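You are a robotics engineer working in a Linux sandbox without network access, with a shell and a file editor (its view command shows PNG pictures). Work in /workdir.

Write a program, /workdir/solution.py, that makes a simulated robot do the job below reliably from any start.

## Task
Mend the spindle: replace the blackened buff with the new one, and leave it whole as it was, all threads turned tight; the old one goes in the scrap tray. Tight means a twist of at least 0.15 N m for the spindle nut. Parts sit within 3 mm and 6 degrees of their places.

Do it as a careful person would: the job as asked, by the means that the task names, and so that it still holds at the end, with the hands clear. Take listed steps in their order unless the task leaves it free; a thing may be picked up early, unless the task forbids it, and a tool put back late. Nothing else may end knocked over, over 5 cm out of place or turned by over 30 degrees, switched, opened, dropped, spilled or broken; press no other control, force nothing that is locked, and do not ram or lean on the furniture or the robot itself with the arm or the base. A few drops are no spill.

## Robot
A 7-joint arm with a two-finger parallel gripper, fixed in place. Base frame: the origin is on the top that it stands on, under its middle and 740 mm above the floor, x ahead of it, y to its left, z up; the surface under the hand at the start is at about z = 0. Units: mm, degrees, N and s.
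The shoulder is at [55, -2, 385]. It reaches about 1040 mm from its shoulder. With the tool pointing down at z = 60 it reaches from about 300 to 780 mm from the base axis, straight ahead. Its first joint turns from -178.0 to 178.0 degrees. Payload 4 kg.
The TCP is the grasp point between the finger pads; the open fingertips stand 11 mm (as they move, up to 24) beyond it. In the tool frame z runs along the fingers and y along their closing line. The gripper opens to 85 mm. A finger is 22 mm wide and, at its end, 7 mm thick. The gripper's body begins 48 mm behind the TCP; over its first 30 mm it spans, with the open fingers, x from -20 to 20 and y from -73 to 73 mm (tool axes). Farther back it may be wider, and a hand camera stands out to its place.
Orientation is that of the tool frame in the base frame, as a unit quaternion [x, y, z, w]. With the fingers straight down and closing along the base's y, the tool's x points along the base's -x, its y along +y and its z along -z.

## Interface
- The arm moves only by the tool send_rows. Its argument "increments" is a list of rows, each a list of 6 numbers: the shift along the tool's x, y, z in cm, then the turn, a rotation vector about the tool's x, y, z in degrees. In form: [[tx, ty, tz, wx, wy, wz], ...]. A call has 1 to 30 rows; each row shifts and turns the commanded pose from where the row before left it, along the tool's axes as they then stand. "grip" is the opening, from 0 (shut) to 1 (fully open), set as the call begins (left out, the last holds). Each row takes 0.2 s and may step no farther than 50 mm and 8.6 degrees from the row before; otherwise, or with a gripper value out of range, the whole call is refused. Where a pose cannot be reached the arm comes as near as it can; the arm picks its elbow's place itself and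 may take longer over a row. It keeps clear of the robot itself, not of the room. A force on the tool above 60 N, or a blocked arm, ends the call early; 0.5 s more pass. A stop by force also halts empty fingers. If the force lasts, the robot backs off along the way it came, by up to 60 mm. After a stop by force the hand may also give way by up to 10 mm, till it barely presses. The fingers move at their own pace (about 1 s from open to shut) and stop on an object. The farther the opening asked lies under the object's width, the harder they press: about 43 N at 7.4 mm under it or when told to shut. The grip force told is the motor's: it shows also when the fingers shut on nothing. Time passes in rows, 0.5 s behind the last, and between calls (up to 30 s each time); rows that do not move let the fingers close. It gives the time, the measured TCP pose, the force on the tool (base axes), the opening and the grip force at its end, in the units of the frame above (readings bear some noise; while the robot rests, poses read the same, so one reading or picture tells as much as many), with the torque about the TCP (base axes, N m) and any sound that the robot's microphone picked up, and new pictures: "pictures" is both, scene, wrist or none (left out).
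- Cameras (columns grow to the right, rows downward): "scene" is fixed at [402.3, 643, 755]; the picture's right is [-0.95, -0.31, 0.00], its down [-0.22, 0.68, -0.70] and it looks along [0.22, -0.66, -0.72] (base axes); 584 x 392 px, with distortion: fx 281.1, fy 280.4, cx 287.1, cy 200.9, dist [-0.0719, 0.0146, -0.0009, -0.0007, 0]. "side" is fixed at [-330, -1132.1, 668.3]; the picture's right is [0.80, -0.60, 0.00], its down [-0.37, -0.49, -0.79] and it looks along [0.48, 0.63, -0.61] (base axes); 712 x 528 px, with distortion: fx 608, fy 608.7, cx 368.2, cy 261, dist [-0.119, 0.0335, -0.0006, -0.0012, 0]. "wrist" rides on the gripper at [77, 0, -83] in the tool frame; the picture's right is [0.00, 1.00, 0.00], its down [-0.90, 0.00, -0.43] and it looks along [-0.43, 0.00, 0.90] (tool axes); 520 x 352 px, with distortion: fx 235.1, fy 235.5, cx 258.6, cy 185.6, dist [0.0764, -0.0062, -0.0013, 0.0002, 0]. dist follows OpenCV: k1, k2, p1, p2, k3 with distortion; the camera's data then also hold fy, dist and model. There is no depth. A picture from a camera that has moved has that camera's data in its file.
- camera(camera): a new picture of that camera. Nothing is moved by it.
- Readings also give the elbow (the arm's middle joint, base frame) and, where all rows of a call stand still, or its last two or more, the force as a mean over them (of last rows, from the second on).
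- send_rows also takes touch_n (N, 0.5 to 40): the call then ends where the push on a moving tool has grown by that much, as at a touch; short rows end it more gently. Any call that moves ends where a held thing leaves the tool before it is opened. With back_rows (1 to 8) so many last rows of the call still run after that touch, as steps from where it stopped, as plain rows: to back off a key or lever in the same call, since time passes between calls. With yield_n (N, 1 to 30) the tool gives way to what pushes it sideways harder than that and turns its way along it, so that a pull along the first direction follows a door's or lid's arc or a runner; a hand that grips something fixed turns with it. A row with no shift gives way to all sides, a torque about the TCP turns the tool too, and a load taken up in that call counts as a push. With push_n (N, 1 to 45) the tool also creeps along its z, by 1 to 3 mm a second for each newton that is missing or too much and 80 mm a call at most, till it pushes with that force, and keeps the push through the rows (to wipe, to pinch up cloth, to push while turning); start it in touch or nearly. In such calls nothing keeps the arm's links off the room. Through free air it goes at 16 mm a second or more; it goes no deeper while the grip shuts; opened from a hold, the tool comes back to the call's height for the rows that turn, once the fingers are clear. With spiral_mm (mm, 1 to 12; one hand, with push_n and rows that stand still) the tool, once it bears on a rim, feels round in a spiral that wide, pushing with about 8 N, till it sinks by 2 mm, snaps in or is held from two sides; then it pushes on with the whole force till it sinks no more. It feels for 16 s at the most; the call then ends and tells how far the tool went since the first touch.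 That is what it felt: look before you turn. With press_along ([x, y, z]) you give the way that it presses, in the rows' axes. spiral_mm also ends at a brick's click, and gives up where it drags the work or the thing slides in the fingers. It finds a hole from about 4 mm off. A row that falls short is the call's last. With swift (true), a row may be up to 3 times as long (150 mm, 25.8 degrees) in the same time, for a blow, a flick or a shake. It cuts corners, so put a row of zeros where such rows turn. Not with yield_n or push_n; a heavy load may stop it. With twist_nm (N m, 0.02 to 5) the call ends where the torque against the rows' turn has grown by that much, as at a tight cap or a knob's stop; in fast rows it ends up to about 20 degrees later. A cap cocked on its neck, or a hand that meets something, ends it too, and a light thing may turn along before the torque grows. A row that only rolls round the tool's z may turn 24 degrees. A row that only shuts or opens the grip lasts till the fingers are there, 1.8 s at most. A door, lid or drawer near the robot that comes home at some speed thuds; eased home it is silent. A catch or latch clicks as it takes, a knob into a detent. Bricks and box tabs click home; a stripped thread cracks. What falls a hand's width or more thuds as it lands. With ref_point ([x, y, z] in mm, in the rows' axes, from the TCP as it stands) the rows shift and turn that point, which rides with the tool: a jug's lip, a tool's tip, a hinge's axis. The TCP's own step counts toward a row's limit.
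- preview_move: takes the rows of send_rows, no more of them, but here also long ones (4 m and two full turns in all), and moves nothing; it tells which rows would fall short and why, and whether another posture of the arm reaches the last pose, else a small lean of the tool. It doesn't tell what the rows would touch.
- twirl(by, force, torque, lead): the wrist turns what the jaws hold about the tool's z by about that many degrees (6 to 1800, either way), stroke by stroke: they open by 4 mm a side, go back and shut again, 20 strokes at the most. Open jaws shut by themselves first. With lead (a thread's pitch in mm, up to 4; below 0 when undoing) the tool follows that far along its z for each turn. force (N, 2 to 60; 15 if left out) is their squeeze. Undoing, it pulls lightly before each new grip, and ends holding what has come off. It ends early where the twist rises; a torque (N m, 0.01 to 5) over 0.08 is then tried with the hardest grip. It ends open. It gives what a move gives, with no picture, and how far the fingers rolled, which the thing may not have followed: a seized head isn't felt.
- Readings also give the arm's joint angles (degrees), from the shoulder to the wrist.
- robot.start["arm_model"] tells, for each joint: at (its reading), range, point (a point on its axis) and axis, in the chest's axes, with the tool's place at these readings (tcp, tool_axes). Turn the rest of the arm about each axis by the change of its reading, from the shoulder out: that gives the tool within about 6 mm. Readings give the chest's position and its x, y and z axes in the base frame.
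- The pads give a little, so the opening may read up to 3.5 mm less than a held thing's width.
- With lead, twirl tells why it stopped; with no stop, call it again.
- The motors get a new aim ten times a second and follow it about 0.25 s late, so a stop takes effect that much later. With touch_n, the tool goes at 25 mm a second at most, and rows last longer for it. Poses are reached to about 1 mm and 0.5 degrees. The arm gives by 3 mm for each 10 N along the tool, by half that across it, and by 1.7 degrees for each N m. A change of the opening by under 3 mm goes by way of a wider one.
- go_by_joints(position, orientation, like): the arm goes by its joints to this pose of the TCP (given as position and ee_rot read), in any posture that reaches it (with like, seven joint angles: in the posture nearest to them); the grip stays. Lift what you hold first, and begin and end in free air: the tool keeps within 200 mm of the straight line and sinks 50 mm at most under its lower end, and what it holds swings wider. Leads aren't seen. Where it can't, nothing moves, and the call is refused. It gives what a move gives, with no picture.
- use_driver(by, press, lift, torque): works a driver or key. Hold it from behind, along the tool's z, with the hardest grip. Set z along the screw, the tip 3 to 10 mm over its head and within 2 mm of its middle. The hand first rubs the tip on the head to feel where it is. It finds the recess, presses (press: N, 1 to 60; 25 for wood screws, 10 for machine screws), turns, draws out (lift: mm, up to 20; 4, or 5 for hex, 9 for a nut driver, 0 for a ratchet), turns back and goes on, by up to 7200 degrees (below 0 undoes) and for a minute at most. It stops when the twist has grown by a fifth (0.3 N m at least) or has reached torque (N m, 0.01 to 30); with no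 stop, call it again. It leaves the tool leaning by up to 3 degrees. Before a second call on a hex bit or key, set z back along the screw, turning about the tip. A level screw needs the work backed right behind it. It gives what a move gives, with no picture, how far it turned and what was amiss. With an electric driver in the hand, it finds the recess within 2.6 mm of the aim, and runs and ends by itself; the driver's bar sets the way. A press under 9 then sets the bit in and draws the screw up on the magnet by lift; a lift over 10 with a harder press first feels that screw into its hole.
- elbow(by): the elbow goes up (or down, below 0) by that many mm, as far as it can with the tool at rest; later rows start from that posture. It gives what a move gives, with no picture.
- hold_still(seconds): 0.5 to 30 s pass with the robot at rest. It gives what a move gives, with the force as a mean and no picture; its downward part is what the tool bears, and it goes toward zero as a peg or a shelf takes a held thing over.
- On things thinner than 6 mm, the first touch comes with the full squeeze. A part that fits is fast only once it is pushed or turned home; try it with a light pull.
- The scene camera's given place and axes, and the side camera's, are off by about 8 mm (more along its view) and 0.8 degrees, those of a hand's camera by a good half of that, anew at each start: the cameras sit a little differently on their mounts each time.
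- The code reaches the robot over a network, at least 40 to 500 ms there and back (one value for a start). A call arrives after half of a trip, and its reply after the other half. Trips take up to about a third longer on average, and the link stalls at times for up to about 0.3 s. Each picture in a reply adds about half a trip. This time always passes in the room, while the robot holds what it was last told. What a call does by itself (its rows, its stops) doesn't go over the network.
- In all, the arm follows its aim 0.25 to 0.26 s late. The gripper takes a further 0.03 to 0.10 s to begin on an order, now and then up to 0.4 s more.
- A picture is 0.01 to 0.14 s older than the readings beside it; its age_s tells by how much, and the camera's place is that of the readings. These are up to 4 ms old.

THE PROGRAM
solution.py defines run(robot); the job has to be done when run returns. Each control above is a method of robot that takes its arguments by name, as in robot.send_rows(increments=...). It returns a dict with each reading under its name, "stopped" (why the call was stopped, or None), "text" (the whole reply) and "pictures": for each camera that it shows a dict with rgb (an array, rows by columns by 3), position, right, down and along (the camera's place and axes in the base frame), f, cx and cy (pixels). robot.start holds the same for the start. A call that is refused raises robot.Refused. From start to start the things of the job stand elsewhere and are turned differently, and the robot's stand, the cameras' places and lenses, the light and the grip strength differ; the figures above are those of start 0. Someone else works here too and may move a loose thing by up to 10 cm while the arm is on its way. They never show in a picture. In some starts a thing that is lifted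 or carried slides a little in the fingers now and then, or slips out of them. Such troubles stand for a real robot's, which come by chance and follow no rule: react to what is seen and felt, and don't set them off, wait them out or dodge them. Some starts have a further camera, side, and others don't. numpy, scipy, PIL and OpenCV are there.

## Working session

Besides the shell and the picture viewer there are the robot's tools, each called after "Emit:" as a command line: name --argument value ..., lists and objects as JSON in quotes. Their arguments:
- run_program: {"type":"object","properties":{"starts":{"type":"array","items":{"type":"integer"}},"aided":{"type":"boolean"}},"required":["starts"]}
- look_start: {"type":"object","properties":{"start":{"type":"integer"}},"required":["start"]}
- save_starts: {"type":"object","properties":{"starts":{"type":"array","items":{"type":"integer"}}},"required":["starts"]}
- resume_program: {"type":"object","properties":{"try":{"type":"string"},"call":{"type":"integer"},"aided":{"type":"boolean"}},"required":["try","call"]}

Start 0 reads:
clock: 0.0
position: [167.1, -428.1, 333.1]
ee_rot: [0.0, 1.0, 0.0, 0.0]
force: [-0.1, 0.5, 0.6]
ft_torque: [0.02, -0.02, 0.02]
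finger_gap: 84.8
finger_force: 0.0
joint angles: [-73.7, 21.8, 3.5, 93.2, -1.4, 65.1, -102.5]
elbow: [101.3, -153.2, 775.8]
chest position: [-0.1, 0.1, 384.8]
chest axes: [[1.0, 0.0004, 0.0], [-0.0004, 1.0, 0.0], [0.0, 0.0, 1.0]]
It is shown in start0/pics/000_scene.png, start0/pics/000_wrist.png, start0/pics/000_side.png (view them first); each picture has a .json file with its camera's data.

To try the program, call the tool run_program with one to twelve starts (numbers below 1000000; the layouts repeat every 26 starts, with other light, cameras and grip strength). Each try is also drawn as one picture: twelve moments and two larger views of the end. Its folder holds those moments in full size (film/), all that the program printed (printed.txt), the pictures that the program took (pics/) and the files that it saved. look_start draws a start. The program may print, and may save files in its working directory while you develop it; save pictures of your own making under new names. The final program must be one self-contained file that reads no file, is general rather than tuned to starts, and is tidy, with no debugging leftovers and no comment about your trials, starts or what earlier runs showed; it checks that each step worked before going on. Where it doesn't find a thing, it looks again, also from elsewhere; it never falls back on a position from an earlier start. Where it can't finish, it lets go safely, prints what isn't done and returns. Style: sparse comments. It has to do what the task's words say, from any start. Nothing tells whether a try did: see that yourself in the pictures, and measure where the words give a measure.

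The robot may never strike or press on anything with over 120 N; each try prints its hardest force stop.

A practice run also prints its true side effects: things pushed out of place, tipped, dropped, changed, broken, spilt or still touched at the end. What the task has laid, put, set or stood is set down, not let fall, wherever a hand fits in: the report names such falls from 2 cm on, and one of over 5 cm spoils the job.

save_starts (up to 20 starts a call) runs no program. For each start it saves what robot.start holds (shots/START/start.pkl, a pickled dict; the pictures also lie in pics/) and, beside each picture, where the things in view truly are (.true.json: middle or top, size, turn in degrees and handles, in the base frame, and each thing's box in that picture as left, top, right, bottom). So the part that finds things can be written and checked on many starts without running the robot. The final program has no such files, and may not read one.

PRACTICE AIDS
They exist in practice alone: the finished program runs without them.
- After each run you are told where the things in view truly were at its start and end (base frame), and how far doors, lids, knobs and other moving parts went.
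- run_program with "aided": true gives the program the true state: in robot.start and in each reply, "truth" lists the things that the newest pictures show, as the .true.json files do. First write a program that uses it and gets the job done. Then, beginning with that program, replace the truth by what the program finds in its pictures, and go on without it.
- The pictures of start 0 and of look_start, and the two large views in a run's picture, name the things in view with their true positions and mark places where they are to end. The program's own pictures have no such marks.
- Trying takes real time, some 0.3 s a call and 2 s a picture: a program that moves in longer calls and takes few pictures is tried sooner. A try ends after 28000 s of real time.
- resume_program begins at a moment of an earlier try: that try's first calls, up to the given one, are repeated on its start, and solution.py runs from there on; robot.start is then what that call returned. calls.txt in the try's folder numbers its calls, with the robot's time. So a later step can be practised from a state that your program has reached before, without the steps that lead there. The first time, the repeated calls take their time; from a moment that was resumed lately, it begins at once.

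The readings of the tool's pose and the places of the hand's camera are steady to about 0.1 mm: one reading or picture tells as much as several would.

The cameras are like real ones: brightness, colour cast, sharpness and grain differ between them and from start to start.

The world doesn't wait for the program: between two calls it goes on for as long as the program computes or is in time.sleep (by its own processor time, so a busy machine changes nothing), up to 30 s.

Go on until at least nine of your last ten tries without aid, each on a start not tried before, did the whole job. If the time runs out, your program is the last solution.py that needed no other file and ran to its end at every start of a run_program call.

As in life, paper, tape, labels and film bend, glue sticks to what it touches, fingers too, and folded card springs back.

```bash
cd /workdir; ls -laR . | head -50; cat start0/pics/*.json; nproc; python3 --version
```

```text
.:
total 16
drwxr-xr-x  4 agent agent 4096 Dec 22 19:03 .
drwxr-xr-x 22 root  root  4096 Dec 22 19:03 ..
drwxr-xr-x  2 agent agent 4096 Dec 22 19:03 pics
drwxr-xr-x  3 agent agent 4096 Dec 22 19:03 start0

./pics:
total 8
drwxr-xr-x 2 agent agent 4096 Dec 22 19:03 .
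drwxr-xr-x 4 agent agent 4096 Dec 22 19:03 ..

./start0:
total 12
drwxr-xr-x 3 agent agent 4096 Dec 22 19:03 .
drwxr-xr-x 4 agent agent 4096 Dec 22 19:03 ..
drwxr-xr-x 2 agent agent 4096 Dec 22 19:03 pics

./start0/pics:
total 984
drwxr-xr-x 2 agent agent   4096 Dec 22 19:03 .
drwxr-xr-x 3 agent agent   4096 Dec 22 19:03 ..
-rw-r--r-- 1 agent agent    274 Jan  1  1970 000_scene.json
-rw-r--r-- 1 agent agent 274353 Jan  1  1970 000_scene.png
-rw-r--r-- 1 agent agent    272 Jan  1  1970 000_side.json
-rw-r--r-- 1 agent agent 469559 Jan  1  1970 000_side.png
-rw-r--r-- 1 agent agent    269 Jan  1  1970 000_wrist.json
-rw-r--r-- 1 agent agent 238191 Jan  1  1970 000_wrist.png
{"position": [402.3, 643.0, 755.0], "right": [-0.9497, -0.313, 0.0], "down": [-0.224, 0.6797, -0.6984], "along": [0.2186, -0.6633, -0.7157], "f": 281.1, "cx": 287.1, "cy": 200.9, "fy": 280.4, "dist": [-0.0719, 0.0146, -0.0009, -0.0007, 0], "model": "radial", "age_s": 0.045}{"position": [-330.0, -1132.1, 668.3], "right": [0.7965, -0.6046, 0.0], "down": [-0.37, -0.4874, -0.791], "along": [0.4782, 0.63, -0.6119], "f": 608.0, "cx": 368.2, "cy": 261.0, "fy": 608.7, "dist": [-0.119, 0.0335, -0.0006, -0.0012, 0], "model": "radial", "age_s": 0.045}{"position": [90.4, -428.8, 416.9], "right": [-0.0003, 1.0, 0.0001], "down": [0.903, 0.0002, 0.4297], "along": [0.4297, 0.0003, -0.903], "f": 235.1, "cx": 258.6, "cy": 185.6, "fy": 235.5, "dist": [0.0764, -0.0062, -0.0013, 0.0002, 0], "model": "radial", "age_s": 0.028}2
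Python 3.13.15
```

View /workdir/start0/pics/000_scene.png

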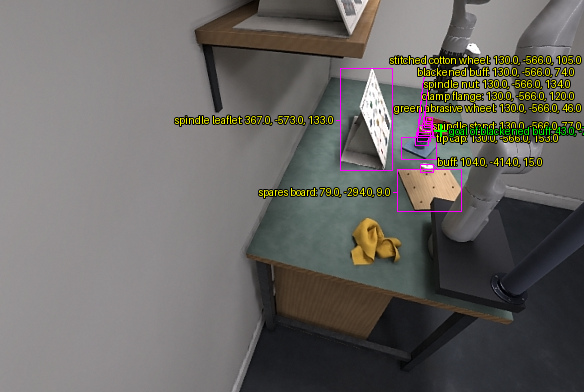

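View /workdir/start0/pics/000_wrist.png

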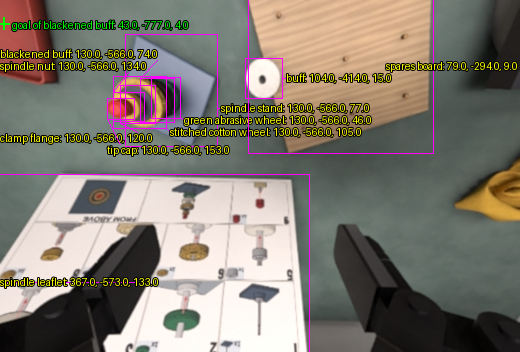

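View /workdir/start0/pics/000_side.png

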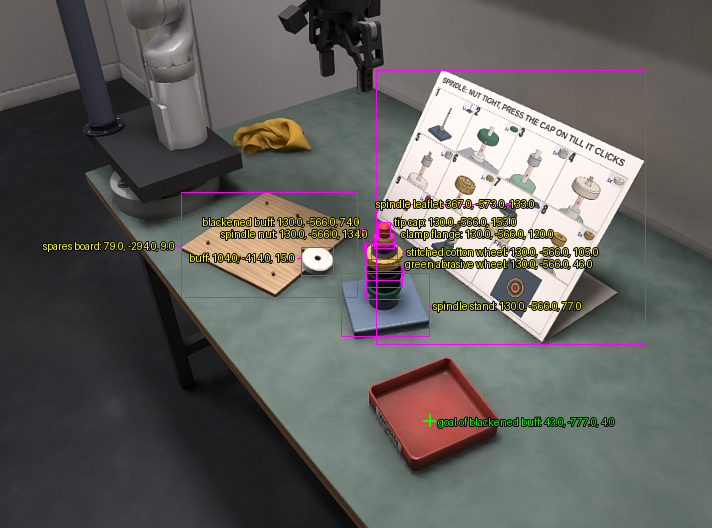

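Emit:
save_starts --starts '[0,1,2,3,4,5,6,7,8,9,10,11,12]'

```text
shots/0: start.pkl, pics/000_scene.true.json, pics/000_wrist.true.json, pics/000_side.true.json
shots/1: start.pkl, pics/000_scene.true.json, pics/000_wrist.true.json, pics/000_side.true.json
shots/2: start.pkl, pics/000_scene.true.json, pics/000_wrist.true.json, pics/000_side.true.json
shots/3: start.pkl, pics/000_scene.true.json, pics/000_wrist.true.json, pics/000_side.true.json
shots/4: start.pkl, pics/000_scene.true.json, pics/000_wrist.true.json, pics/000_side.true.json
shots/5: start.pkl, pics/000_scene.true.json, pics/000_wrist.true.json, pics/000_side.true.json
shots/6: start.pkl, pics/000_scene.true.json, pics/000_wrist.true.json, pics/000_side.true.json
shots/7: start.pkl, pics/000_scene.true.json, pics/000_wrist.true.json, pics/000_side.true.json
shots/8: start.pkl, pics/000_scene.true.json, pics/000_wrist.true.json, pics/000_side.true.json
shots/9: start.pkl, pics/000_scene.true.json, pics/000_wrist.true.json, pics/000_side.true.json
shots/10: start.pkl, pics/000_scene.true.json, pics/000_wrist.true.json, pics/000_side.true.json
shots/11: start.pkl, pics/000_scene.true.json, pics/000_wrist.true.json, pics/000_side.true.json
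shots/12: start.pkl, pics/000_scene.true.json, pics/000_wrist.true.json, pics/000_side.true.json
```

```bash
cd /workdir; ls -R shots | head -30; cat shots/0/pics/*side*.true.json; python3 -c "
import pickle
d=pickle.load(open('shots/0/start.pkl','rb'))
for k,v in d.items():
    if k!='pictures': print(k,':',v)
for k,v in d['pictures'].items(): print(k,{a:(b if a!='rgb' else b.shape) for a,b in v.items()})
"
```

```text
shots:
0
1
10
11
12
2
3
4
5
6
7
8
9

shots/0:
pics
start.pkl

shots/0/pics:
000_scene.json
000_scene.png
000_scene.true.json
000_side.json
000_side.png
000_side.true.json
000_wrist.json
000_wrist.png
000_wrist.true.json

{"time_s": 0.0, "things": [{"name": "spindle stand", "centre": [130.0, -566.0, 77.0], "size": [120.0, 120.0, 155.0], "yaw": -116.0, "tilt": 0, "foot_top_z": [0.0, 155.0], "box": [341, 273, 429, 336]}, {"name": "green abrasive wheel", "centre": [130.0, -566.0, 46.0], "size": [52.0, 52.0, 12.0], "yaw": -116.0, "tilt": 0, "foot_top_z": [40.0, 52.0], "box": [366, 280, 401, 299]}, {"name": "buff", "centre": [104.0, -414.0, 15.0], "size": [52.0, 52.0, 16.0], "yaw": 135.0, "tilt": 18, "foot_top_z": [-3.0, 33.0], "box": [301, 247, 333, 275]}, {"name": "stitched cotton wheel", "centre": [130.0, -566.0, 105.0], "size": [52.0, 52.0, 18.0], "yaw": -116.0, "tilt": 0, "foot_top_z": [96.0, 114.0], "box": [366, 243, 403, 271]}, {"name": "clamp flange", "centre": [130.0, -566.0, 120.0], "size": [39.0, 39.0, 12.0], "yaw": -116.0, "tilt": 0, "foot_top_z": [114.0, 126.0], "box": [371, 244, 397, 259]}, {"name": "spindle nut", "centre": [130.0, -566.0, 134.0], "size": [27.0, 27.0, 15.0], "yaw": -116.0, "tilt": 0, "foot_top_z": [127.0, 142.0], "box": [374, 233, 394, 248]}, {"name": "tip cap", "centre": [130.0, -566.0, 153.0], "size": [18.0, 18.0, 20.0], "yaw":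 -116.0, "tilt": 0, "foot_top_z": [143.0, 163.0], "box": [378, 222, 390, 239]}, {"name": "blackened buff", "centre": [130.0, -566.0, 74.0], "size": [52.0, 52.0, 16.0], "yaw": -116.0, "tilt": 0, "foot_top_z": [66.0, 82.0], "box": [366, 265, 402, 287]}, {"name": "worn tray", "top": [43.0, -777.0, 4.0], "size": [124.0, 124.0], "yaw": -102.0}, {"name": "spindle leaflet", "centre": [367.0, -573.0, 133.0], "size": [420.0, 193.0, 265.0], "yaw": -91.0, "tilt": 0, "foot_top_z": [0.0, 265.0], "box": [376, 70, 645, 344]}, {"name": "spares board", "centre": [79.0, -294.0, 9.0], "size": [230.0, 230.0, 17.0], "yaw": -72.0, "tilt": 0, "foot_top_z": [0.0, 17.0], "box": [181, 192, 357, 297]}]}stopped : None
text : clock: 0.0
position: [167.1, -428.1, 333.1]
ee_rot: [0.0, 1.0, 0.0, 0.0]
force: [-0.1, 0.5, 0.6]
ft_torque: [0.02, -0.02, 0.02]
finger_gap: 84.8
finger_force: 0.0
joint angles: [-73.7, 21.8, 3.5, 93.2, -1.4, 65.1, -102.5]
elbow: [101.3, -153.2, 775.8]
chest position: [-0.1, 0.1, 384.8]
chest axes: [[1.0, 0.0004, 0.0], [-0.0004, 1.0, 0.0], [0.0, 0.0, 1.0]]
clock : 0.0
position : [167.1, -428.1, 333.1]
ee_rot : [0.0, 1.0, 0.0, 0.0]
force : [-0.1, 0.5, 0.6]
ft_torque : [0.02, -0.02, 0.02]
finger_gap : 84.8
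finger_force : 0.0
joint angles : [-73.7, 21.8, 3.5, 93.2, -1.4, 65.1, -102.5]
elbow : [101.3, -153.2, 775.8]
chest position : [-0.1, 0.1, 384.8]
chest axes : [[1.0, 0.0004, 0.0], [-0.0004, 1.0, 0.0], [0.0, 0.0, 1.0]]
arm_model : {'at': [-73.69, 21.77, 3.47, 93.21, -1.42, 65.06, -102.46], 'range': [[-175.0, 175.0], [-126.0, 126.0], [-175.0, 175.0], [2.0, 145.0], [-175.0, 175.0], [-117.0, 117.0], [-175.0, 175.0]], 'point': [[60.0, 0.0, -128.3], [54.8, -1.5, 0.0], [70.6, -78.2, 195.4], [98.8, -151.6, 390.6], [145.8, -334.7, 302.6], [166.8, -428.5, 257.9], [166.9, -428.4, 90.5]], 'axis': [[0.0, 0.0, 1.0], [0.9598, 0.2808, 0.0], [-0.1041, 0.356, -0.9287], [0.9738, 0.2264, -0.0224], [-0.1961, 0.8853, 0.4217], [0.9763, 0.2162, 0.0001], [0.0, 0.0, 1.0]], 'slides': [False, False, False, False, False, False, False], 'tcp': [167.0, -428.4, -51.6], 'tool_axes': [[-1.0, -0.0005, 0.0], [-0.0005, 1.0, 0.0], [0.0, 0.0, -1.0]]}
scene {'position': array([402.3, 643. , 755. ]), 'right': array([-0.9497, -0.313 ,  0.    ]), 'down': array([-0.224 ,  0.6797, -0.6984]), 'along': array([ 0.2186, -0.6633, -0.7157]), 'f': 281.1, 'cx': 287.1, 'cy': 200.9, 'fy': 280.4, 'dist': array([-0.0719,  0.0146, -0.0009, -0.0007,  0.    ]), 'model': 'radial', 'age_s': 0.045, 'rgb': (392, 584, 3)}
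wrist {'position': array([  90.4, -428.8,  416.9]), 'right': array([-3.e-04,  1.e+00,  1.e-04]), 'down': array([9.030e-01, 2.000e-04, 4.297e-01]), 'along': array([ 4.297e-01,  3.000e-04, -9.030e-01]), 'f': 235.1, 'cx': 258.6, 'cy': 185.6, 'fy': 235.5, 'dist': array([ 0.0764, -0.0062, -0.0013,  0.0002,  0.    ]), 'model': 'radial', 'age_s': 0.028, 'rgb': (352, 520, 3)}
side {'position': array([ -330. , -1132.1,   668.3]), 'right': array([ 0.7965, -0.6046,  0.    ]), 'down': array([-0.37  , -0.4874, -0.791 ]), 'along': array([ 0.4782,  0.63  , -0.6119]), 'f': 608.0, 'cx': 368.2, 'cy': 261.0, 'fy': 608.7, 'dist': array([-0.119 ,  0.0335, -0.0006, -0.0012,  0.    ]), 'model': 'radial', 'age_s': 0.045, 'rgb': (528, 712, 3)}
```

Emit:
save_starts --starts '[13,14,15,16,17,18,19,20,21,22,23,24,25]'

```text
shots/13: start.pkl, pics/000_scene.true.json, pics/000_wrist.true.json, pics/000_side.true.json
shots/14: start.pkl, pics/000_scene.true.json, pics/000_wrist.true.json, pics/000_side.true.json
shots/15: start.pkl, pics/000_scene.true.json, pics/000_wrist.true.json, pics/000_side.true.json
shots/16: start.pkl, pics/000_scene.true.json, pics/000_wrist.true.json, pics/000_side.true.json
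shots/17: start.pkl, pics/000_scene.true.json, pics/000_wrist.true.json, pics/000_side.true.json
shots/18: start.pkl, pics/000_scene.true.json, pics/000_wrist.true.json, pics/000_side.true.json
shots/19: start.pkl, pics/000_scene.true.json, pics/000_wrist.true.json, pics/000_side.true.json
shots/20: start.pkl, pics/000_scene.true.json, pics/000_wrist.true.json, pics/000_side.true.json
shots/21: start.pkl, pics/000_scene.true.json, pics/000_wrist.true.json, pics/000_side.true.json
shots/22: start.pkl, pics/000_scene.true.json, pics/000_wrist.true.json, pics/000_side.true.json
shots/23: start.pkl, pics/000_scene.true.json, pics/000_wrist.true.json, pics/000_side.true.json
shots/24: start.pkl, pics/000_scene.true.json, pics/000_wrist.true.json, pics/000_side.true.json
shots/25: start.pkl, pics/000_scene.true.json, pics/000_wrist.true.json, pics/000_side.true.json
```

```bash
cd /workdir; cat > summ.py <<'E'
import pickle,json,glob,sys
for s in map(int,sys.argv[1:]):
    d=pickle.load(open(f'shots/{s}/start.pkl','rb'))
    print('==',s,d['position'],d['ee_rot'],d['joint angles'],d['chest position'],list(d['pictures']), d['pictures']['wrist']['rgb'].shape,d['pictures']['wrist']['f'])
    T={}
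    for f in glob.glob(f'shots/{s}/pics/*.true.json'):
        for t in json.load(open(f))['things']:
            T.setdefault(t['name'],t).setdefault('cams',[]).append(f.split('_')[-1][:2])
    for n in sorted(T,key=lambda n:(T[n].get('centre') or T[n]['top'])[2]):
        t=T[n]; print('   ',n,t.get('centre') or t.get('top'),t['size'],t['yaw'],t.get('tilt'),t.get('foot_top_z'),t['cams'])
E
python3 summ.py 0 1 2 3 4 5 6 7 8
```

```text
== 0 [167.1, -428.1, 333.1] [0.0, 1.0, 0.0, 0.0] [-73.7, 21.8, 3.5, 93.2, -1.4, 65.1, -102.5] [-0.1, 0.1, 384.8] ['scene', 'wrist', 'side'] (352, 520, 3) 235.1
    worn tray [43.0, -777.0, 4.0] [124.0, 124.0] -102.0 None None ['wr', 'si', 'sc']
    spares board [79.0, -294.0, 9.0] [230.0, 230.0, 17.0] -72.0 0 [0.0, 17.0] ['wr', 'si', 'sc']
    buff [104.0, -414.0, 15.0] [52.0, 52.0, 16.0] 135.0 18 [-3.0, 33.0] ['wr', 'si', 'sc']
    green abrasive wheel [130.0, -566.0, 46.0] [52.0, 52.0, 12.0] -116.0 0 [40.0, 52.0] ['wr', 'si', 'sc']
    blackened buff [130.0, -566.0, 74.0] [52.0, 52.0, 16.0] -116.0 0 [66.0, 82.0] ['wr', 'si', 'sc']
    spindle stand [130.0, -566.0, 77.0] [120.0, 120.0, 155.0] -116.0 0 [0.0, 155.0] ['wr', 'si', 'sc']
    stitched cotton wheel [130.0, -566.0, 105.0] [52.0, 52.0, 18.0] -116.0 0 [96.0, 114.0] ['wr', 'si', 'sc']
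    clamp flange [130.0, -566.0, 120.0] [39.0, 39.0, 12.0] -116.0 0 [114.0, 126.0] ['wr', 'si', 'sc']
    spindle leaflet [367.0, -573.0, 133.0] [420.0, 193.0, 265.0] -91.0 0 [0.0, 265.0] ['wr', 'si', 'sc']
    spindle nut [130.0, -566.0, 134.0] [27.0, 27.0, 15.0] -116.0 0 [127.0, 142.0] ['wr', 'si', 'sc']
    tip cap [130.0, -566.0, 153.0] [18.0, 18.0, 20.0] -116.0 0 [143.0, 163.0] ['wr', 'si', 'sc']
== 1 [402.4, 364.9, 345.6] [0.0, 1.0, 0.0, 0.0] [48.5, 28.7, 3.0, 79.7, -1.5, 71.7, 134.6] [-0.2, 0.0, 384.9] ['scene', 'wrist', 'side'] (352, 520, 3) 235.1
    worn tray [515.0, 644.0, 4.0] [124.0, 124.0] 28.0 None None ['wr', 'si', 'sc']
    spares board [224.0, 270.0, 9.0] [230.0, 230.0, 17.0] 21.0 0 [0.0, 17.0] ['wr', 'si', 'sc']
    buff [305.0, 360.0, 17.0] [52.0, 52.0, 16.0] 89.0 0 [9.0, 25.0] ['wr', 'si', 'sc']
    green abrasive wheel [394.0, 492.0, 46.0] [52.0, 52.0, 12.0] 85.0 0 [40.0, 52.0] ['wr', 'si', 'sc']
    blackened buff [394.0, 492.0, 74.0] [52.0, 52.0, 16.0] 85.0 0 [66.0, 82.0] ['wr', 'si', 'sc']
    spindle stand [394.0, 492.0, 77.0] [120.0, 120.0, 155.0] 85.0 0 [0.0, 155.0] ['wr', 'si', 'sc']
    stitched cotton wheel [394.0, 492.0, 105.0] [52.0, 52.0, 18.0] 85.0 0 [96.0, 114.0] ['wr', 'si', 'sc']
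    clamp flange [394.0, 492.0, 120.0] [39.0, 39.0, 12.0] 85.0 0 [114.0, 126.0] ['wr', 'si', 'sc']
    spindle leaflet [143.0, 599.0, 133.0] [420.0, 193.0, 265.0] 43.0 0 [0.0, 265.0] ['wr', 'si', 'sc']
    spindle nut [394.0, 492.0, 134.0] [27.0, 27.0, 15.0] 85.0 0 [127.0, 142.0] ['wr', 'si', 'sc']
    tip cap [394.0, 492.0, 153.0] [18.0, 18.0, 20.0] 85.0 0 [143.0, 163.0] ['wr', 'si', 'sc']
== 2 [205.9, 386.6, 416.3] [0.0, 1.0, 0.0, 0.0] [66.1, 14.7, -4.0, 87.5, 1.0, 77.8, 109.9] [0.1, 0.1, 384.9] ['scene', 'wrist', 'side'] (352, 520, 3) 235.1
    worn tray [619.0, 551.0, 4.0] [124.0, 124.0] 78.0 None None ['wr', 'si', 'sc']
    buff [297.0, 382.0, 8.0] [52.0, 52.0, 16.0] 49.0 0 [0.0, 16.0] ['wr', 'si', 'sc']
    spares board [195.0, 251.0, 9.0] [230.0, 230.0, 17.0] 20.0 0 [0.0, 17.0] ['wr', 'si', 'sc']
    green abrasive wheel [394.0, 508.0, 46.0] [52.0, 52.0, 12.0] 75.0 0 [40.0, 52.0] ['wr', 'si', 'sc']
    blackened buff [394.0, 508.0, 74.0] [52.0, 52.0, 16.0] 75.0 0 [66.0, 82.0] ['wr', 'si', 'sc']
    spindle stand [394.0, 508.0, 77.0] [120.0, 120.0, 155.0] 75.0 0 [0.0, 155.0] ['wr', 'si', 'sc']
    stitched cotton wheel [394.0, 508.0, 105.0] [52.0, 52.0, 18.0] 75.0 0 [96.0, 114.0] ['wr', 'si', 'sc']
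    clamp flange [394.0, 508.0, 120.0] [39.0, 39.0, 12.0] 75.0 0 [114.0, 126.0] ['wr', 'si', 'sc']
    spindle leaflet [199.0, 652.0, 133.0] [420.0, 193.0, 265.0] 42.0 0 [0.0, 265.0] ['wr', 'si', 'sc']
    spindle nut [394.0, 508.0, 134.0] [27.0, 27.0, 15.0] 75.0 0 [127.0, 142.0] ['wr', 'si', 'sc']
    tip cap [394.0, 508.0, 153.0] [18.0, 18.0, 20.0] 75.0 0 [143.0, 163.0] ['wr', 'si', 'sc']
== 3 [-257.6, -380.9, 351.0] [0.0, 1.0, 0.0, 0.0] [-125.4, 27.8, 7.4, 80.2, -3.6, 72.3, -46.9] [0.1, -0.1, 385.1] ['scene', 'wrist', 'side'] (352, 520, 3) 235.1
    worn tray [23.0, -768.0, 4.0] [124.0, 124.0] -73.0 None None ['wr', 'si', 'sc']
    buff [197.0, -434.0, 8.0] [52.0, 52.0, 16.0] -41.0 0 [0.0, 16.0] ['wr', 'si', 'sc']
    green abrasive wheel [74.0, -569.0, 46.0] [52.0, 52.0, 12.0] -59.0 0 [40.0, 52.0] ['wr', 'si', 'sc']
    blackened buff [74.0, -569.0, 74.0] [52.0, 52.0, 16.0] -59.0 0 [66.0, 82.0] ['wr', 'si', 'sc']
    spindle stand [74.0, -569.0, 77.0] [120.0, 120.0, 155.0] -59.0 0 [0.0, 155.0] ['wr', 'si', 'sc']
    stitched cotton wheel [74.0, -569.0, 105.0] [52.0, 52.0, 18.0] -59.0 0 [96.0, 114.0] ['wr', 'si', 'sc']
    clamp flange [74.0, -569.0, 120.0] [39.0, 39.0, 12.0] -59.0 0 [114.0, 126.0] ['wr', 'si', 'sc']
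    spindle nut [74.0, -569.0, 134.0] [27.0, 27.0, 15.0] -59.0 0 [127.0, 142.0] ['wr', 'si', 'sc']
    tip cap [74.0, -569.0, 153.0] [18.0, 18.0, 20.0] -59.0 0 [143.0, 163.0] ['wr', 'si', 'sc']
== 4 [143.0, -437.0, 346.5] [0.0, 1.0, 0.0, 0.0] [-75.1, 21.4, 6.2, 91.1, -2.4, 67.6, -98.2] [0.0, -0.1, 384.7] ['scene', 'wrist', 'side'] (352, 520, 3) 235.1
    worn tray [93.0, -830.0, 4.0] [124.0, 124.0] -94.0 None None ['wr', 'si', 'sc']
    buff [214.0, -423.0, 8.0] [52.0, 52.0, 16.0] 91.0 0 [0.0, 16.0] ['wr', 'si', 'sc']
    spares board [41.0, -335.0, 9.0] [230.0, 230.0, 17.0] -87.0 0 [0.0, 17.0] ['wr', 'si', 'sc']
    green abrasive wheel [105.0, -666.0, 46.0] [52.0, 52.0, 12.0] -88.0 0 [40.0, 52.0] ['wr', 'si', 'sc']
    blackened buff [105.0, -666.0, 74.0] [52.0, 52.0, 16.0] -88.0 0 [66.0, 82.0] ['wr', 'si', 'sc']
    spindle stand [105.0, -666.0, 77.0] [120.0, 120.0, 155.0] -88.0 0 [0.0, 155.0] ['wr', 'si', 'sc']
    stitched cotton wheel [105.0, -666.0, 105.0] [52.0, 52.0, 18.0] -88.0 0 [96.0, 114.0] ['wr', 'si', 'sc']
    clamp flange [105.0, -666.0, 120.0] [39.0, 39.0, 12.0] -88.0 0 [114.0, 126.0] ['wr', 'si', 'sc']
    spindle leaflet [391.0, -586.0, 133.0] [420.0, 193.0, 265.0] -92.0 0 [0.0, 265.0] ['wr', 'si', 'sc']
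    spindle nut [105.0, -666.0, 134.0] [27.0, 27.0, 15.0] -88.0 0 [127.0, 142.0] ['wr', 'si', 'sc']
    tip cap [105.0, -666.0, 153.0] [18.0, 18.0, 20.0] -88.0 0 [143.0, 163.0] ['wr', 'si', 'sc']
== 5 [134.3, -502.8, 321.4] [0.0, 1.0, 0.0, 0.0] [-79.9, 30.8, 3.0, 80.7, -1.7, 68.5, -96.8] [0.0, 0.1, 384.8] ['scene', 'wrist', 'side'] (352, 520, 3) 235.1
    worn tray [61.0, -788.0, 4.0] [124.0, 124.0] -101.0 None None ['wr', 'si', 'sc']
    spares board [102.0, -344.0, 9.0] [230.0, 230.0, 17.0] -95.0 0 [0.0, 17.0] ['wr', 'si', 'sc']
    scrap tray [61.0, -788.0, 15.0] [130.0, 130.0, 30.0] -101.0 0 [0.0, 30.0] ['wr', 'si', 'sc']
    buff [144.0, -398.0, 17.0] [52.0, 52.0, 16.0] 37.0 0 [9.0, 25.0] ['wr', 'si', 'sc']
    green abrasive wheel [74.0, -584.0, 46.0] [52.0, 52.0, 12.0] -113.0 0 [40.0, 52.0] ['wr', 'si', 'sc']
    blackened buff [74.0, -584.0, 74.0] [52.0, 52.0, 16.0] -113.0 0 [66.0, 82.0] ['wr', 'si', 'sc']
    spindle stand [74.0, -584.0, 77.0] [120.0, 120.0, 155.0] -113.0 0 [0.0, 155.0] ['wr', 'si', 'sc']
    stitched cotton wheel [74.0, -584.0, 105.0] [52.0, 52.0, 18.0] -113.0 0 [96.0, 114.0] ['wr', 'si', 'sc']
    clamp flange [74.0, -584.0, 120.0] [39.0, 39.0, 12.0] -113.0 0 [114.0, 126.0] ['wr', 'si', 'sc']
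    spindle leaflet [406.0, -533.0, 133.0] [420.0, 193.0, 265.0] -77.0 0 [0.0, 265.0] ['wr', 'si', 'sc']
    spindle nut [74.0, -584.0, 134.0] [27.0, 27.0, 15.0] -113.0 0 [127.0, 142.0] ['wr', 'si', 'sc']
    tip cap [74.0, -584.0, 153.0] [18.0, 18.0, 20.0] -113.0 0 [143.0, 163.0] ['wr', 'si', 'sc']
== 6 [83.2, -456.1, 411.1] [0.001, 1.0, 0.0, 0.0] [-84.7, 20.5, 3.8, 80.2, -1.4, 79.4, -91.6] [0.0, -0.1, 384.6] ['scene', 'wrist', 'side'] (352, 520, 3) 235.1
    worn tray [81.0, -801.0, 4.0] [124.0, 124.0] -107.0 None None ['wr', 'si', 'sc']
    spares board [86.0, -276.0, 9.0] [230.0, 230.0, 17.0] -90.0 0 [0.0, 17.0] ['wr', 'si', 'sc']
    buff [115.0, -292.0, 17.0] [52.0, 52.0, 16.0] 162.0 0 [9.0, 25.0] ['wr', 'si', 'sc']
    green abrasive wheel [82.0, -562.0, 46.0] [52.0, 52.0, 12.0] -107.0 0 [40.0, 52.0] ['wr', 'si', 'sc']
    blackened buff [82.0, -562.0, 74.0] [52.0, 52.0, 16.0] -107.0 0 [66.0, 82.0] ['wr', 'si', 'sc']
    spindle stand [82.0, -562.0, 77.0] [120.0, 120.0, 155.0] -107.0 0 [0.0, 155.0] ['wr', 'si', 'sc']
    stitched cotton wheel [82.0, -562.0, 105.0] [52.0, 52.0, 18.0] -107.0 0 [96.0, 114.0] ['wr', 'si', 'sc']
    clamp flange [82.0, -562.0, 120.0] [39.0, 39.0, 12.0] -107.0 0 [114.0, 126.0] ['wr', 'si', 'sc']
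    spindle leaflet [384.0, -508.0, 133.0] [420.0, 193.0, 265.0] -90.0 0 [0.0, 265.0] ['wr', 'si', 'sc']
    spindle nut [82.0, -562.0, 134.0] [27.0, 27.0, 15.0] -107.0 0 [127.0, 142.0] ['wr', 'si', 'sc']
    tip cap [82.0, -562.0, 153.0] [18.0, 18.0, 20.0] -107.0 0 [143.0, 163.0] ['wr', 'si', 'sc']
== 7 [52.5, 456.9, 358.6] [0.0, 1.0, 0.0, 0.0] [87.4, 22.7, -5.0, 87.0, 2.0, 70.4, 87.4] [0.1, 0.1, 384.7] ['scene', 'wrist', 'side'] (352, 520, 3) 235.1
    worn tray [587.0, 596.0, 4.0] [124.0, 124.0] 31.0 None None ['wr', 'si', 'sc']
    buff [245.0, 270.0, 17.0] [52.0, 52.0, 16.0] 22.0 0 [9.0, 25.0] ['wr', 'si', 'sc']
    green abrasive wheel [410.0, 491.0, 46.0] [52.0, 52.0, 12.0] 17.0 0 [40.0, 52.0] ['wr', 'si', 'sc']
    blackened buff [410.0, 491.0, 74.0] [52.0, 52.0, 16.0] 17.0 0 [66.0, 82.0] ['wr', 'si', 'sc']
    spindle stand [410.0, 491.0, 77.0] [120.0, 120.0, 155.0] 17.0 0 [0.0, 155.0] ['wr', 'si', 'sc']
    stitched cotton wheel [410.0, 491.0, 105.0] [52.0, 52.0, 18.0] 17.0 0 [96.0, 114.0] ['wr', 'si', 'sc']
    clamp flange [410.0, 491.0, 120.0] [39.0, 39.0, 12.0] 17.0 0 [114.0, 126.0] ['wr', 'si', 'sc']
    spindle leaflet [179.0, 678.0, 133.0] [420.0, 193.0, 265.0] 58.0 0 [0.0, 265.0] ['wr', 'si', 'sc']
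    spindle nut [410.0, 491.0, 134.0] [27.0, 27.0, 15.0] 17.0 0 [127.0, 142.0] ['wr', 'si', 'sc']
    tip cap [410.0, 491.0, 153.0] [18.0, 18.0, 20.0] 17.0 0 [143.0, 163.0] ['wr', 'si', 'sc']
== 8 [-11.4, -459.8, 399.9] [0.0, 1.0, 0.0, 0.0] [-94.2, 21.9, 7.3, 80.2, -2.8, 78.0, -78.5] [-0.1, 0.0, 384.9] ['scene', 'wrist', 'side'] (352, 520, 3) 235.1
    worn tray [120.0, -762.0, 4.0] [124.0, 124.0] -73.0 None None ['wr', 'si', 'sc']
    buff [214.0, -591.0, 8.0] [52.0, 52.0, 16.0] 92.0 0 [0.0, 16.0] ['wr', 'si', 'sc']
    spares board [101.0, -288.0, 9.0] [230.0, 230.0, 17.0] -80.0 0 [0.0, 17.0] ['wr', 'si', 'sc']
    green abrasive wheel [67.0, -581.0, 46.0] [52.0, 52.0, 12.0] -103.0 0 [40.0, 52.0] ['wr', 'si', 'sc']
    blackened buff [67.0, -581.0, 74.0] [52.0, 52.0, 16.0] -103.0 0 [66.0, 82.0] ['wr', 'si', 'sc']
    spindle stand [67.0, -581.0, 77.0] [120.0, 120.0, 155.0] -103.0 0 [0.0, 155.0] ['wr', 'si', 'sc']
    stitched cotton wheel [67.0, -581.0, 105.0] [52.0, 52.0, 18.0] -103.0 0 [96.0, 114.0] ['wr', 'si', 'sc']
    clamp flange [67.0, -581.0, 120.0] [39.0, 39.0, 12.0] -103.0 0 [114.0, 126.0] ['wr', 'si', 'sc']
    spindle nut [67.0, -581.0, 134.0] [27.0, 27.0, 15.0] -103.0 0 [127.0, 142.0] ['wr', 'si', 'sc']
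    tip cap [67.0, -581.0, 153.0] [18.0, 18.0, 20.0] -103.0 0 [143.0, 163.0] ['wr', 'si', 'sc']
```

```bash
cd /workdir; cat > summ2.py <<'E'
import pickle,json,glob,sys,numpy as np
for s in map(int,sys.argv[1:]):
    d=pickle.load(open(f'shots/{s}/start.pkl','rb'))
    T={}
    for f in glob.glob(f'shots/{s}/pics/*.true.json'):
        for t in json.load(open(f))['things']:
            T.setdefault(t['name'],t).setdefault('cams',[]).append(f.split('_')[-1][:2])
    def g(n):
        if n not in T: return '-'
        t=T[n];c=t.get('centre') or t['top']
        return '(%d,%d,%d y%d t%s r%d)'%(*c,t['yaw'],t.get('tilt'),np.hypot(*c[:2]))
    print(s,'tcp',np.round(d['position']).astype(int),'sp',g('spindle stand'),'buff',g('buff'),'board',g('spares board'),'tray',g('worn tray'),'leaf',g('spindle leaflet'), [n for n in T if n not in('spindle stand','buff','spares board','worn tray','spindle leaflet','green abrasive wheel','blackened buff','stitched cotton wheel','clamp flange','spindle nut','tip cap','scrap tray')], [T[n]['centre'][2] for n in ('green abrasive wheel','blackened buff','stitched cotton wheel','clamp flange','spindle nut','tip cap') if n in T])
E
python3 summ2.py $(seq 0 25)
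python3 - <<'E'
import pickle,numpy as np
from PIL import Image
for cam in ['side','wrist','scene']:
  for part,rng in enumerate([range(0,9),range(9,18),range(18,26)]):
    W,H=(660,490) if cam=='side' else (584,392)
    M=Image.new('RGB',(W*3,H*3))
    for i,s in enumerate(rng):
        d=pickle.load(open(f'/workdir/shots/{s}/start.pkl','rb'))
        if cam in d['pictures']:
            M.paste(Image.fromarray(d['pictures'][cam]['rgb']).resize((W,H)),(i%3*W,i//3*H))
    M.save(f'/workdir/m_{cam}{part}.png')
E
```

```text
0 tcp [ 167 -428  333] sp (130,-566,77 y-116 t0 r580) buff (104,-414,15 y135 t18 r426) board (79,-294,9 y-72 t0 r304) tray (43,-777,4 y-102 tNone r778) leaf (367,-573,133 y-91 t0 r680) [] [46.0, 74.0, 105.0, 120.0, 134.0, 153.0]
1 tcp [402 365 346] sp (394,492,77 y85 t0 r630) buff (305,360,17 y89 t0 r471) board (224,270,9 y21 t0 r350) tray (515,644,4 y28 tNone r824) leaf (143,599,133 y43 t0 r615) [] [46.0, 74.0, 105.0, 120.0, 134.0, 153.0]
2 tcp [206 387 416] sp (394,508,77 y75 t0 r642) buff (297,382,8 y49 t0 r483) board (195,251,9 y20 t0 r317) tray (619,551,4 y78 tNone r828) leaf (199,652,133 y42 t0 r681) [] [46.0, 74.0, 105.0, 120.0, 134.0, 153.0]
3 tcp [-258 -381  351] sp (74,-569,77 y-59 t0 r573) buff (197,-434,8 y-41 t0 r476) board - tray (23,-768,4 y-73 tNone r768) leaf - [] [46.0, 74.0, 105.0, 120.0, 134.0, 153.0]
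4 tcp [ 143 -437  346] sp (105,-666,77 y-88 t0 r674) buff (214,-423,8 y91 t0 r474) board (41,-335,9 y-87 t0 r337) tray (93,-830,4 y-94 tNone r835) leaf (391,-586,133 y-92 t0 r704) [] [46.0, 74.0, 105.0, 120.0, 134.0, 153.0]
5 tcp [ 134 -503  321] sp (74,-584,77 y-113 t0 r588) buff (144,-398,17 y37 t0 r423) board (102,-344,9 y-95 t0 r358) tray (61,-788,4 y-101 tNone r790) leaf (406,-533,133 y-77 t0 r670) [] [46.0, 74.0, 105.0, 120.0, 134.0, 153.0]
6 tcp [  83 -456  411] sp (82,-562,77 y-107 t0 r567) buff (115,-292,17 y162 t0 r313) board (86,-276,9 y-90 t0 r289) tray (81,-801,4 y-107 tNone r805) leaf (384,-508,133 y-90 t0 r636) [] [46.0, 74.0, 105.0, 120.0, 134.0, 153.0]
7 tcp [ 52 457 359] sp (410,491,77 y17 t0 r639) buff (245,270,17 y22 t0 r364) board - tray (587,596,4 y31 tNone r836) leaf (179,678,133 y58 t0 r701) [] [46.0, 74.0, 105.0, 120.0, 134.0, 153.0]
8 tcp [ -11 -460  400] sp (67,-581,77 y-103 t0 r584) buff (214,-591,8 y92 t0 r628) board (101,-288,9 y-80 t0 r305) tray (120,-762,4 y-73 tNone r771) leaf - [] [46.0, 74.0, 105.0, 120.0, 134.0, 153.0]
9 tcp [-185 -390  326] sp (137,-609,77 y-140 t0 r624) buff (172,-427,17 y-71 t0 r460) board (64,-364,9 y-90 t0 r369) tray (71,-826,4 y-95 tNone r829) leaf - [] [46.0, 74.0, 105.0, 120.0, 134.0, 153.0]
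10 tcp [537  84 353] sp (390,531,77 y59 t0 r658) buff (307,327,17 y-173 t0 r448) board - tray (545,656,4 y20 tNone r852) leaf - [] [46.0, 74.0, 105.0, 120.0, 134.0, 153.0]
11 tcp [-144 -407  362] sp (55,-597,77 y-63 t0 r599) buff (207,-311,13 y-23 t13 r373) board (81,-257,9 y-98 t0 r269) tray (19,-775,4 y-98 tNone r775) leaf - [] [46.0, 74.0, 105.0, 120.0, 134.0, 153.0]
12 tcp [-240 -351  394] sp (21,-544,77 y-143 t0 r544) buff (184,-465,8 y165 t0 r500) board - tray (79,-792,4 y-88 tNone r795) leaf - [] [46.0, 74.0, 105.0, 120.0, 134.0, 153.0]
13 tcp [-172 -335  385] sp (-2,-508,77 y-117 t0 r508) buff (77,-277,17 y-59 t0 r287) board (37,-259,9 y-94 t0 r261) tray (74,-749,4 y-124 tNone r752) leaf - [] [46.0, 74.0, 105.0, 120.0, 134.0, 153.0]
14 tcp [ 280 -395  415] sp (3,-660,77 y-83 t0 r660) buff (86,-538,8 y70 t0 r544) board - tray (81,-831,4 y-115 tNone r834) leaf (300,-492,133 y-77 t0 r576) [] [46.0, 74.0, 105.0, 120.0, 134.0, 153.0]
15 tcp [ -10 -460  403] sp (157,-553,77 y-60 t0 r574) buff (93,-305,17 y-138 t0 r318) board (69,-268,9 y-74 t0 r276) tray (0,-780,4 y-119 tNone r780) leaf - [] [46.0, 74.0, 105.0, 120.0, 134.0, 153.0]
16 tcp [ 96 421 367] sp (430,466,77 y34 t0 r634) buff (378,337,8 y83 t0 r506) board (198,272,9 y43 t0 r336) tray (624,555,4 y25 tNone r835) leaf (153,581,133 y45 t0 r600) [] [46.0, 74.0, 105.0, 120.0, 134.0, 153.0]
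17 tcp [-231 -397  318] sp (-13,-628,77 y-82 t0 r628) buff (-21,-497,8 y-10 t0 r497) board (30,-319,9 y-107 t0 r320) tray (52,-824,4 y-79 tNone r825) leaf - [] [46.0, 74.0, 105.0, 120.0, 134.0, 153.0]
18 tcp [ 11 460 358] sp (390,499,77 y46 t0 r633) buff (217,363,17 y-74 t0 r422) board (203,318,9 y34 t0 r377) tray (541,704,4 y47 tNone r887) leaf (154,700,133 y35 t0 r716) ['polishing cloth'] [46.0, 74.0, 105.0, 120.0, 134.0, 153.0]
19 tcp [ -2 460 411] sp (449,461,77 y89 t0 r643) buff (216,365,17 y57 t0 r424) board - tray (573,692,4 y41 tNone r898) leaf (169,671,133 y39 t0 r691) [] [46.0, 74.0, 105.0, 120.0, 134.0, 153.0]
20 tcp [ 172 -416  332] sp (27,-568,77 y-75 t0 r568) buff (149,-525,8 y-121 t0 r545) board (52,-309,9 y-96 t0 r313) tray (105,-787,4 y-83 tNone r793) leaf (344,-468,133 y-82 t0 r580) [] [46.0, 74.0, 105.0, 120.0, 134.0, 153.0]
21 tcp [  3 460 410] sp (398,505,77 y68 t0 r642) buff (241,471,8 y-92 t0 r529) board - tray (548,629,4 y23 tNone r834) leaf (164,655,133 y54 t0 r675) [] [46.0, 74.0, 105.0, 120.0, 134.0, 153.0]
22 tcp [ 319 -332  324] sp (81,-555,77 y-107 t0 r560) buff (208,-471,8 y2 t0 r514) board (36,-277,9 y-78 t0 r279) tray (19,-754,4 y-73 tNone r754) leaf (406,-573,133 y-89 t0 r702) [] [46.0, 74.0, 105.0, 120.0, 134.0, 153.0]
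23 tcp [  77 -453  376] sp (158,-598,77 y-64 t0 r618) buff (179,-406,17 y22 t0 r443) board (83,-353,9 y-103 t0 r362) tray (145,-839,4 y-65 tNone r851) leaf (368,-568,133 y-87 t0 r676) [] [46.0, 74.0, 105.0, 120.0, 134.0, 153.0]
24 tcp [336 265 342] sp (344,517,77 y46 t0 r620) buff (407,412,8 y-113 t0 r579) board (239,249,9 y59 t0 r345) tray (575,569,4 y30 tNone r808) leaf (143,576,133 y44 t0 r593) [] [46.0, 74.0, 105.0, 120.0, 134.0, 153.0]
25 tcp [ 104 -448  361] sp (161,-547,77 y-83 t0 r570) buff (204,-425,8 y42 t0 r471) board (40,-324,9 y-87 t0 r326) tray (96,-808,4 y-91 tNone r813) leaf (411,-561,133 y-79 t0 r695) [] [46.0, 74.0, 105.0, 120.0, 134.0, 153.0]
```

View /workdir/m_side0.png

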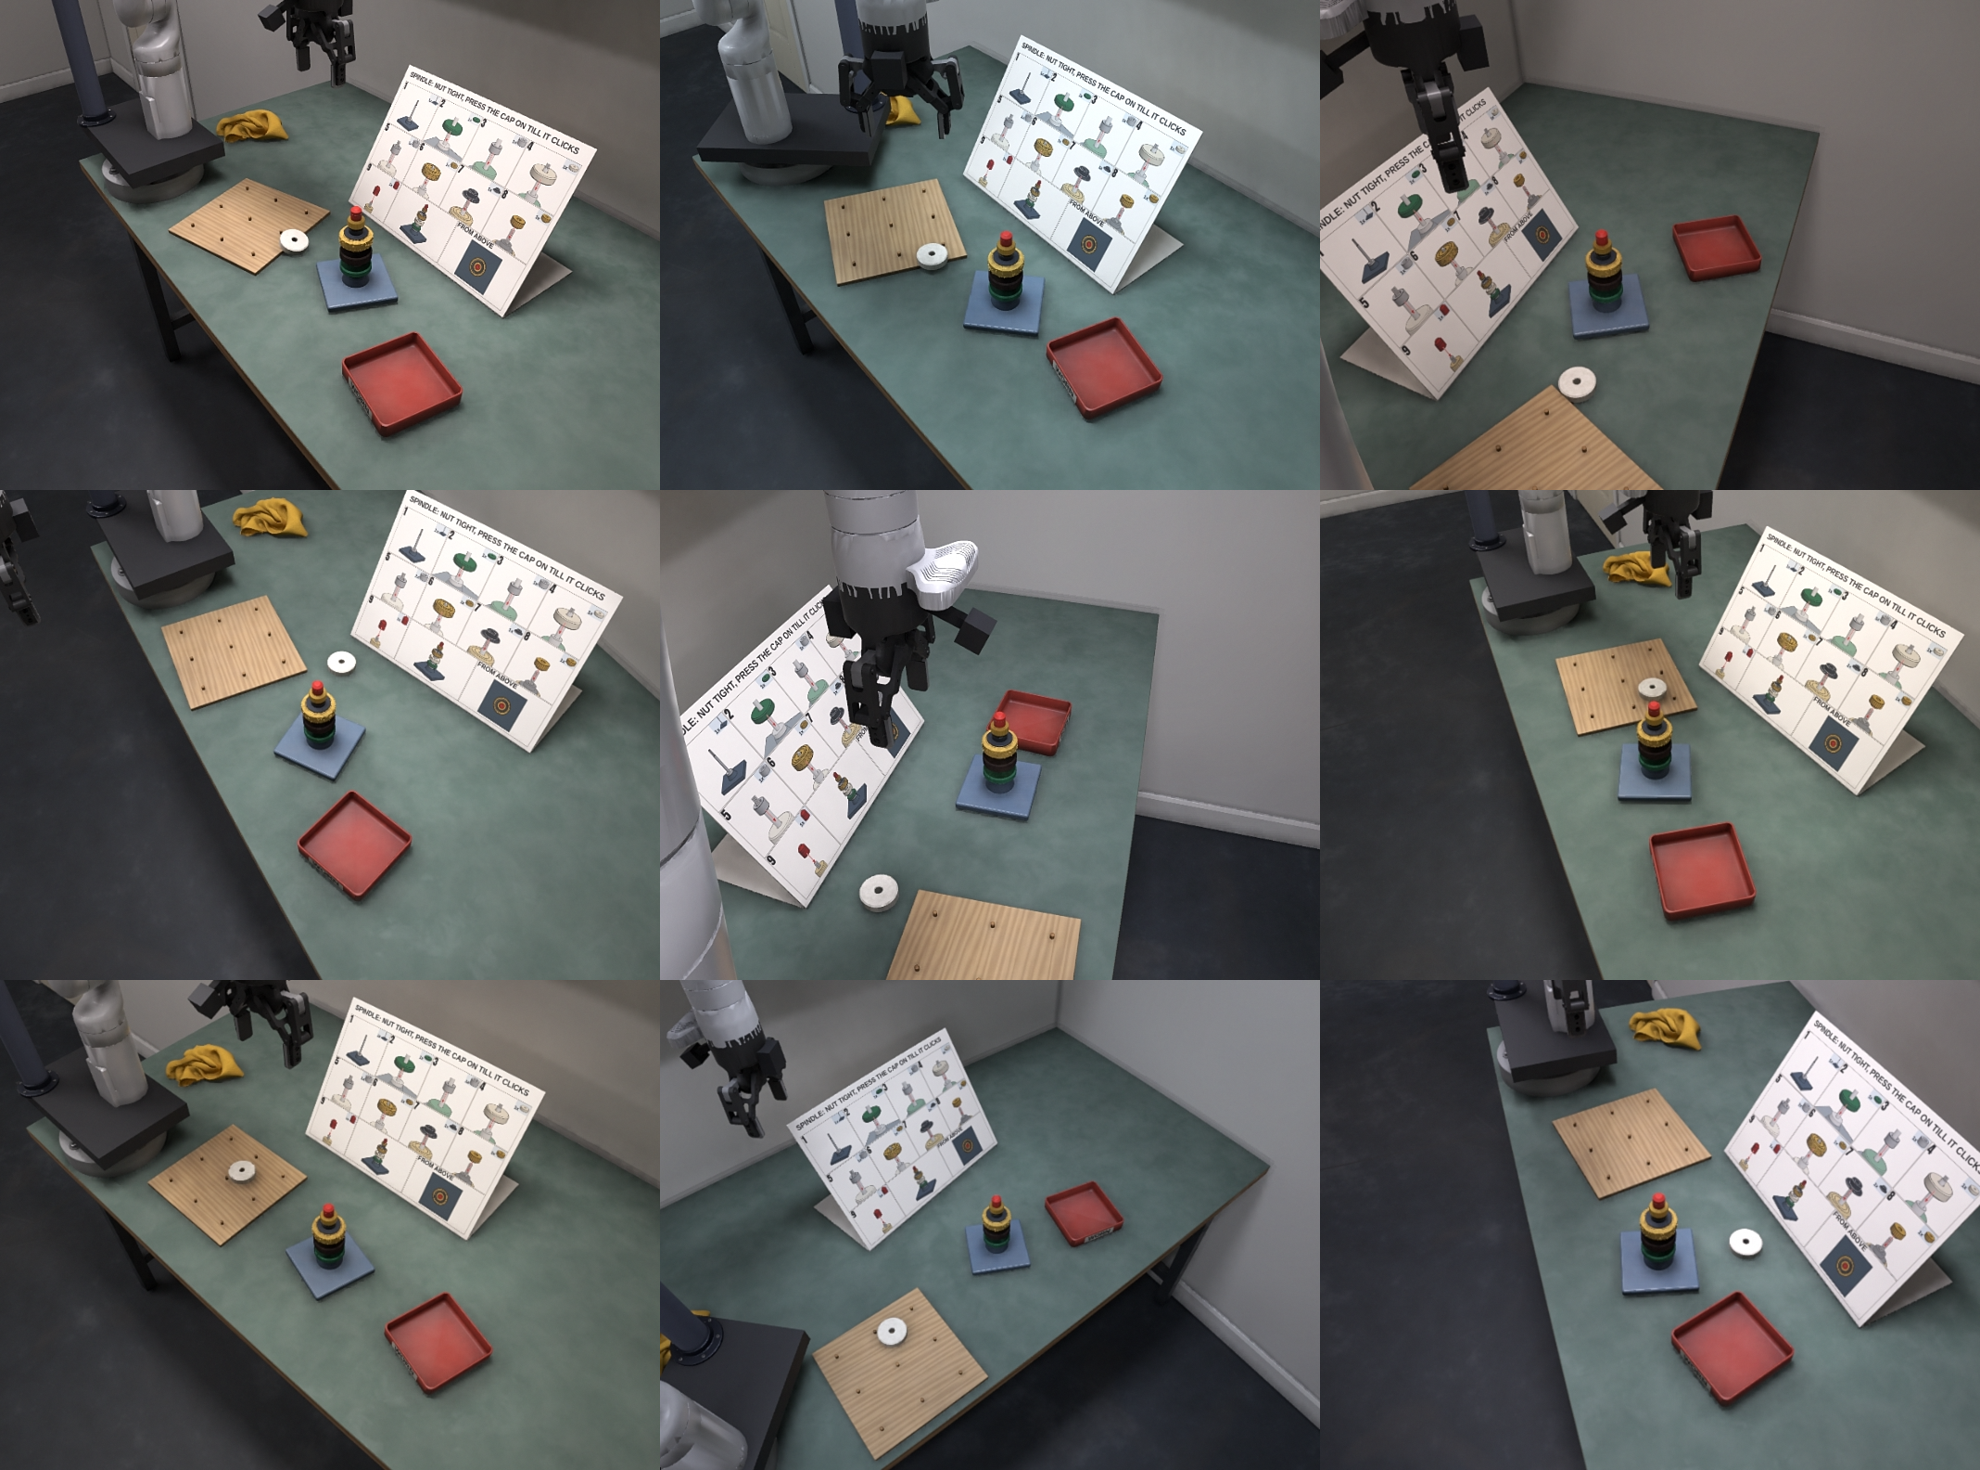

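```bash
cd /workdir; python3 - <<'E'
import pickle,numpy as np
from PIL import Image
d=pickle.load(open('/workdir/shots/2/start.pkl','rb'))
a=Image.fromarray(d['pictures']['side']['rgb']); print(a.size)
d0=pickle.load(open('/workdir/shots/0/start.pkl','rb'))
b=Image.fromarray(d0['pictures']['side']['rgb'])
M=Image.new('RGB',(1700,1120))
M.paste(b.crop((370,65,650,345)).resize((1120,1120),Image.LANCZOS),(0,0))
M.paste(b.crop((345,210,425,350)).resize((580,1015),Image.LANCZOS),(1120,0))
M.save('z.png')
E
```

```text
(712, 528)
```

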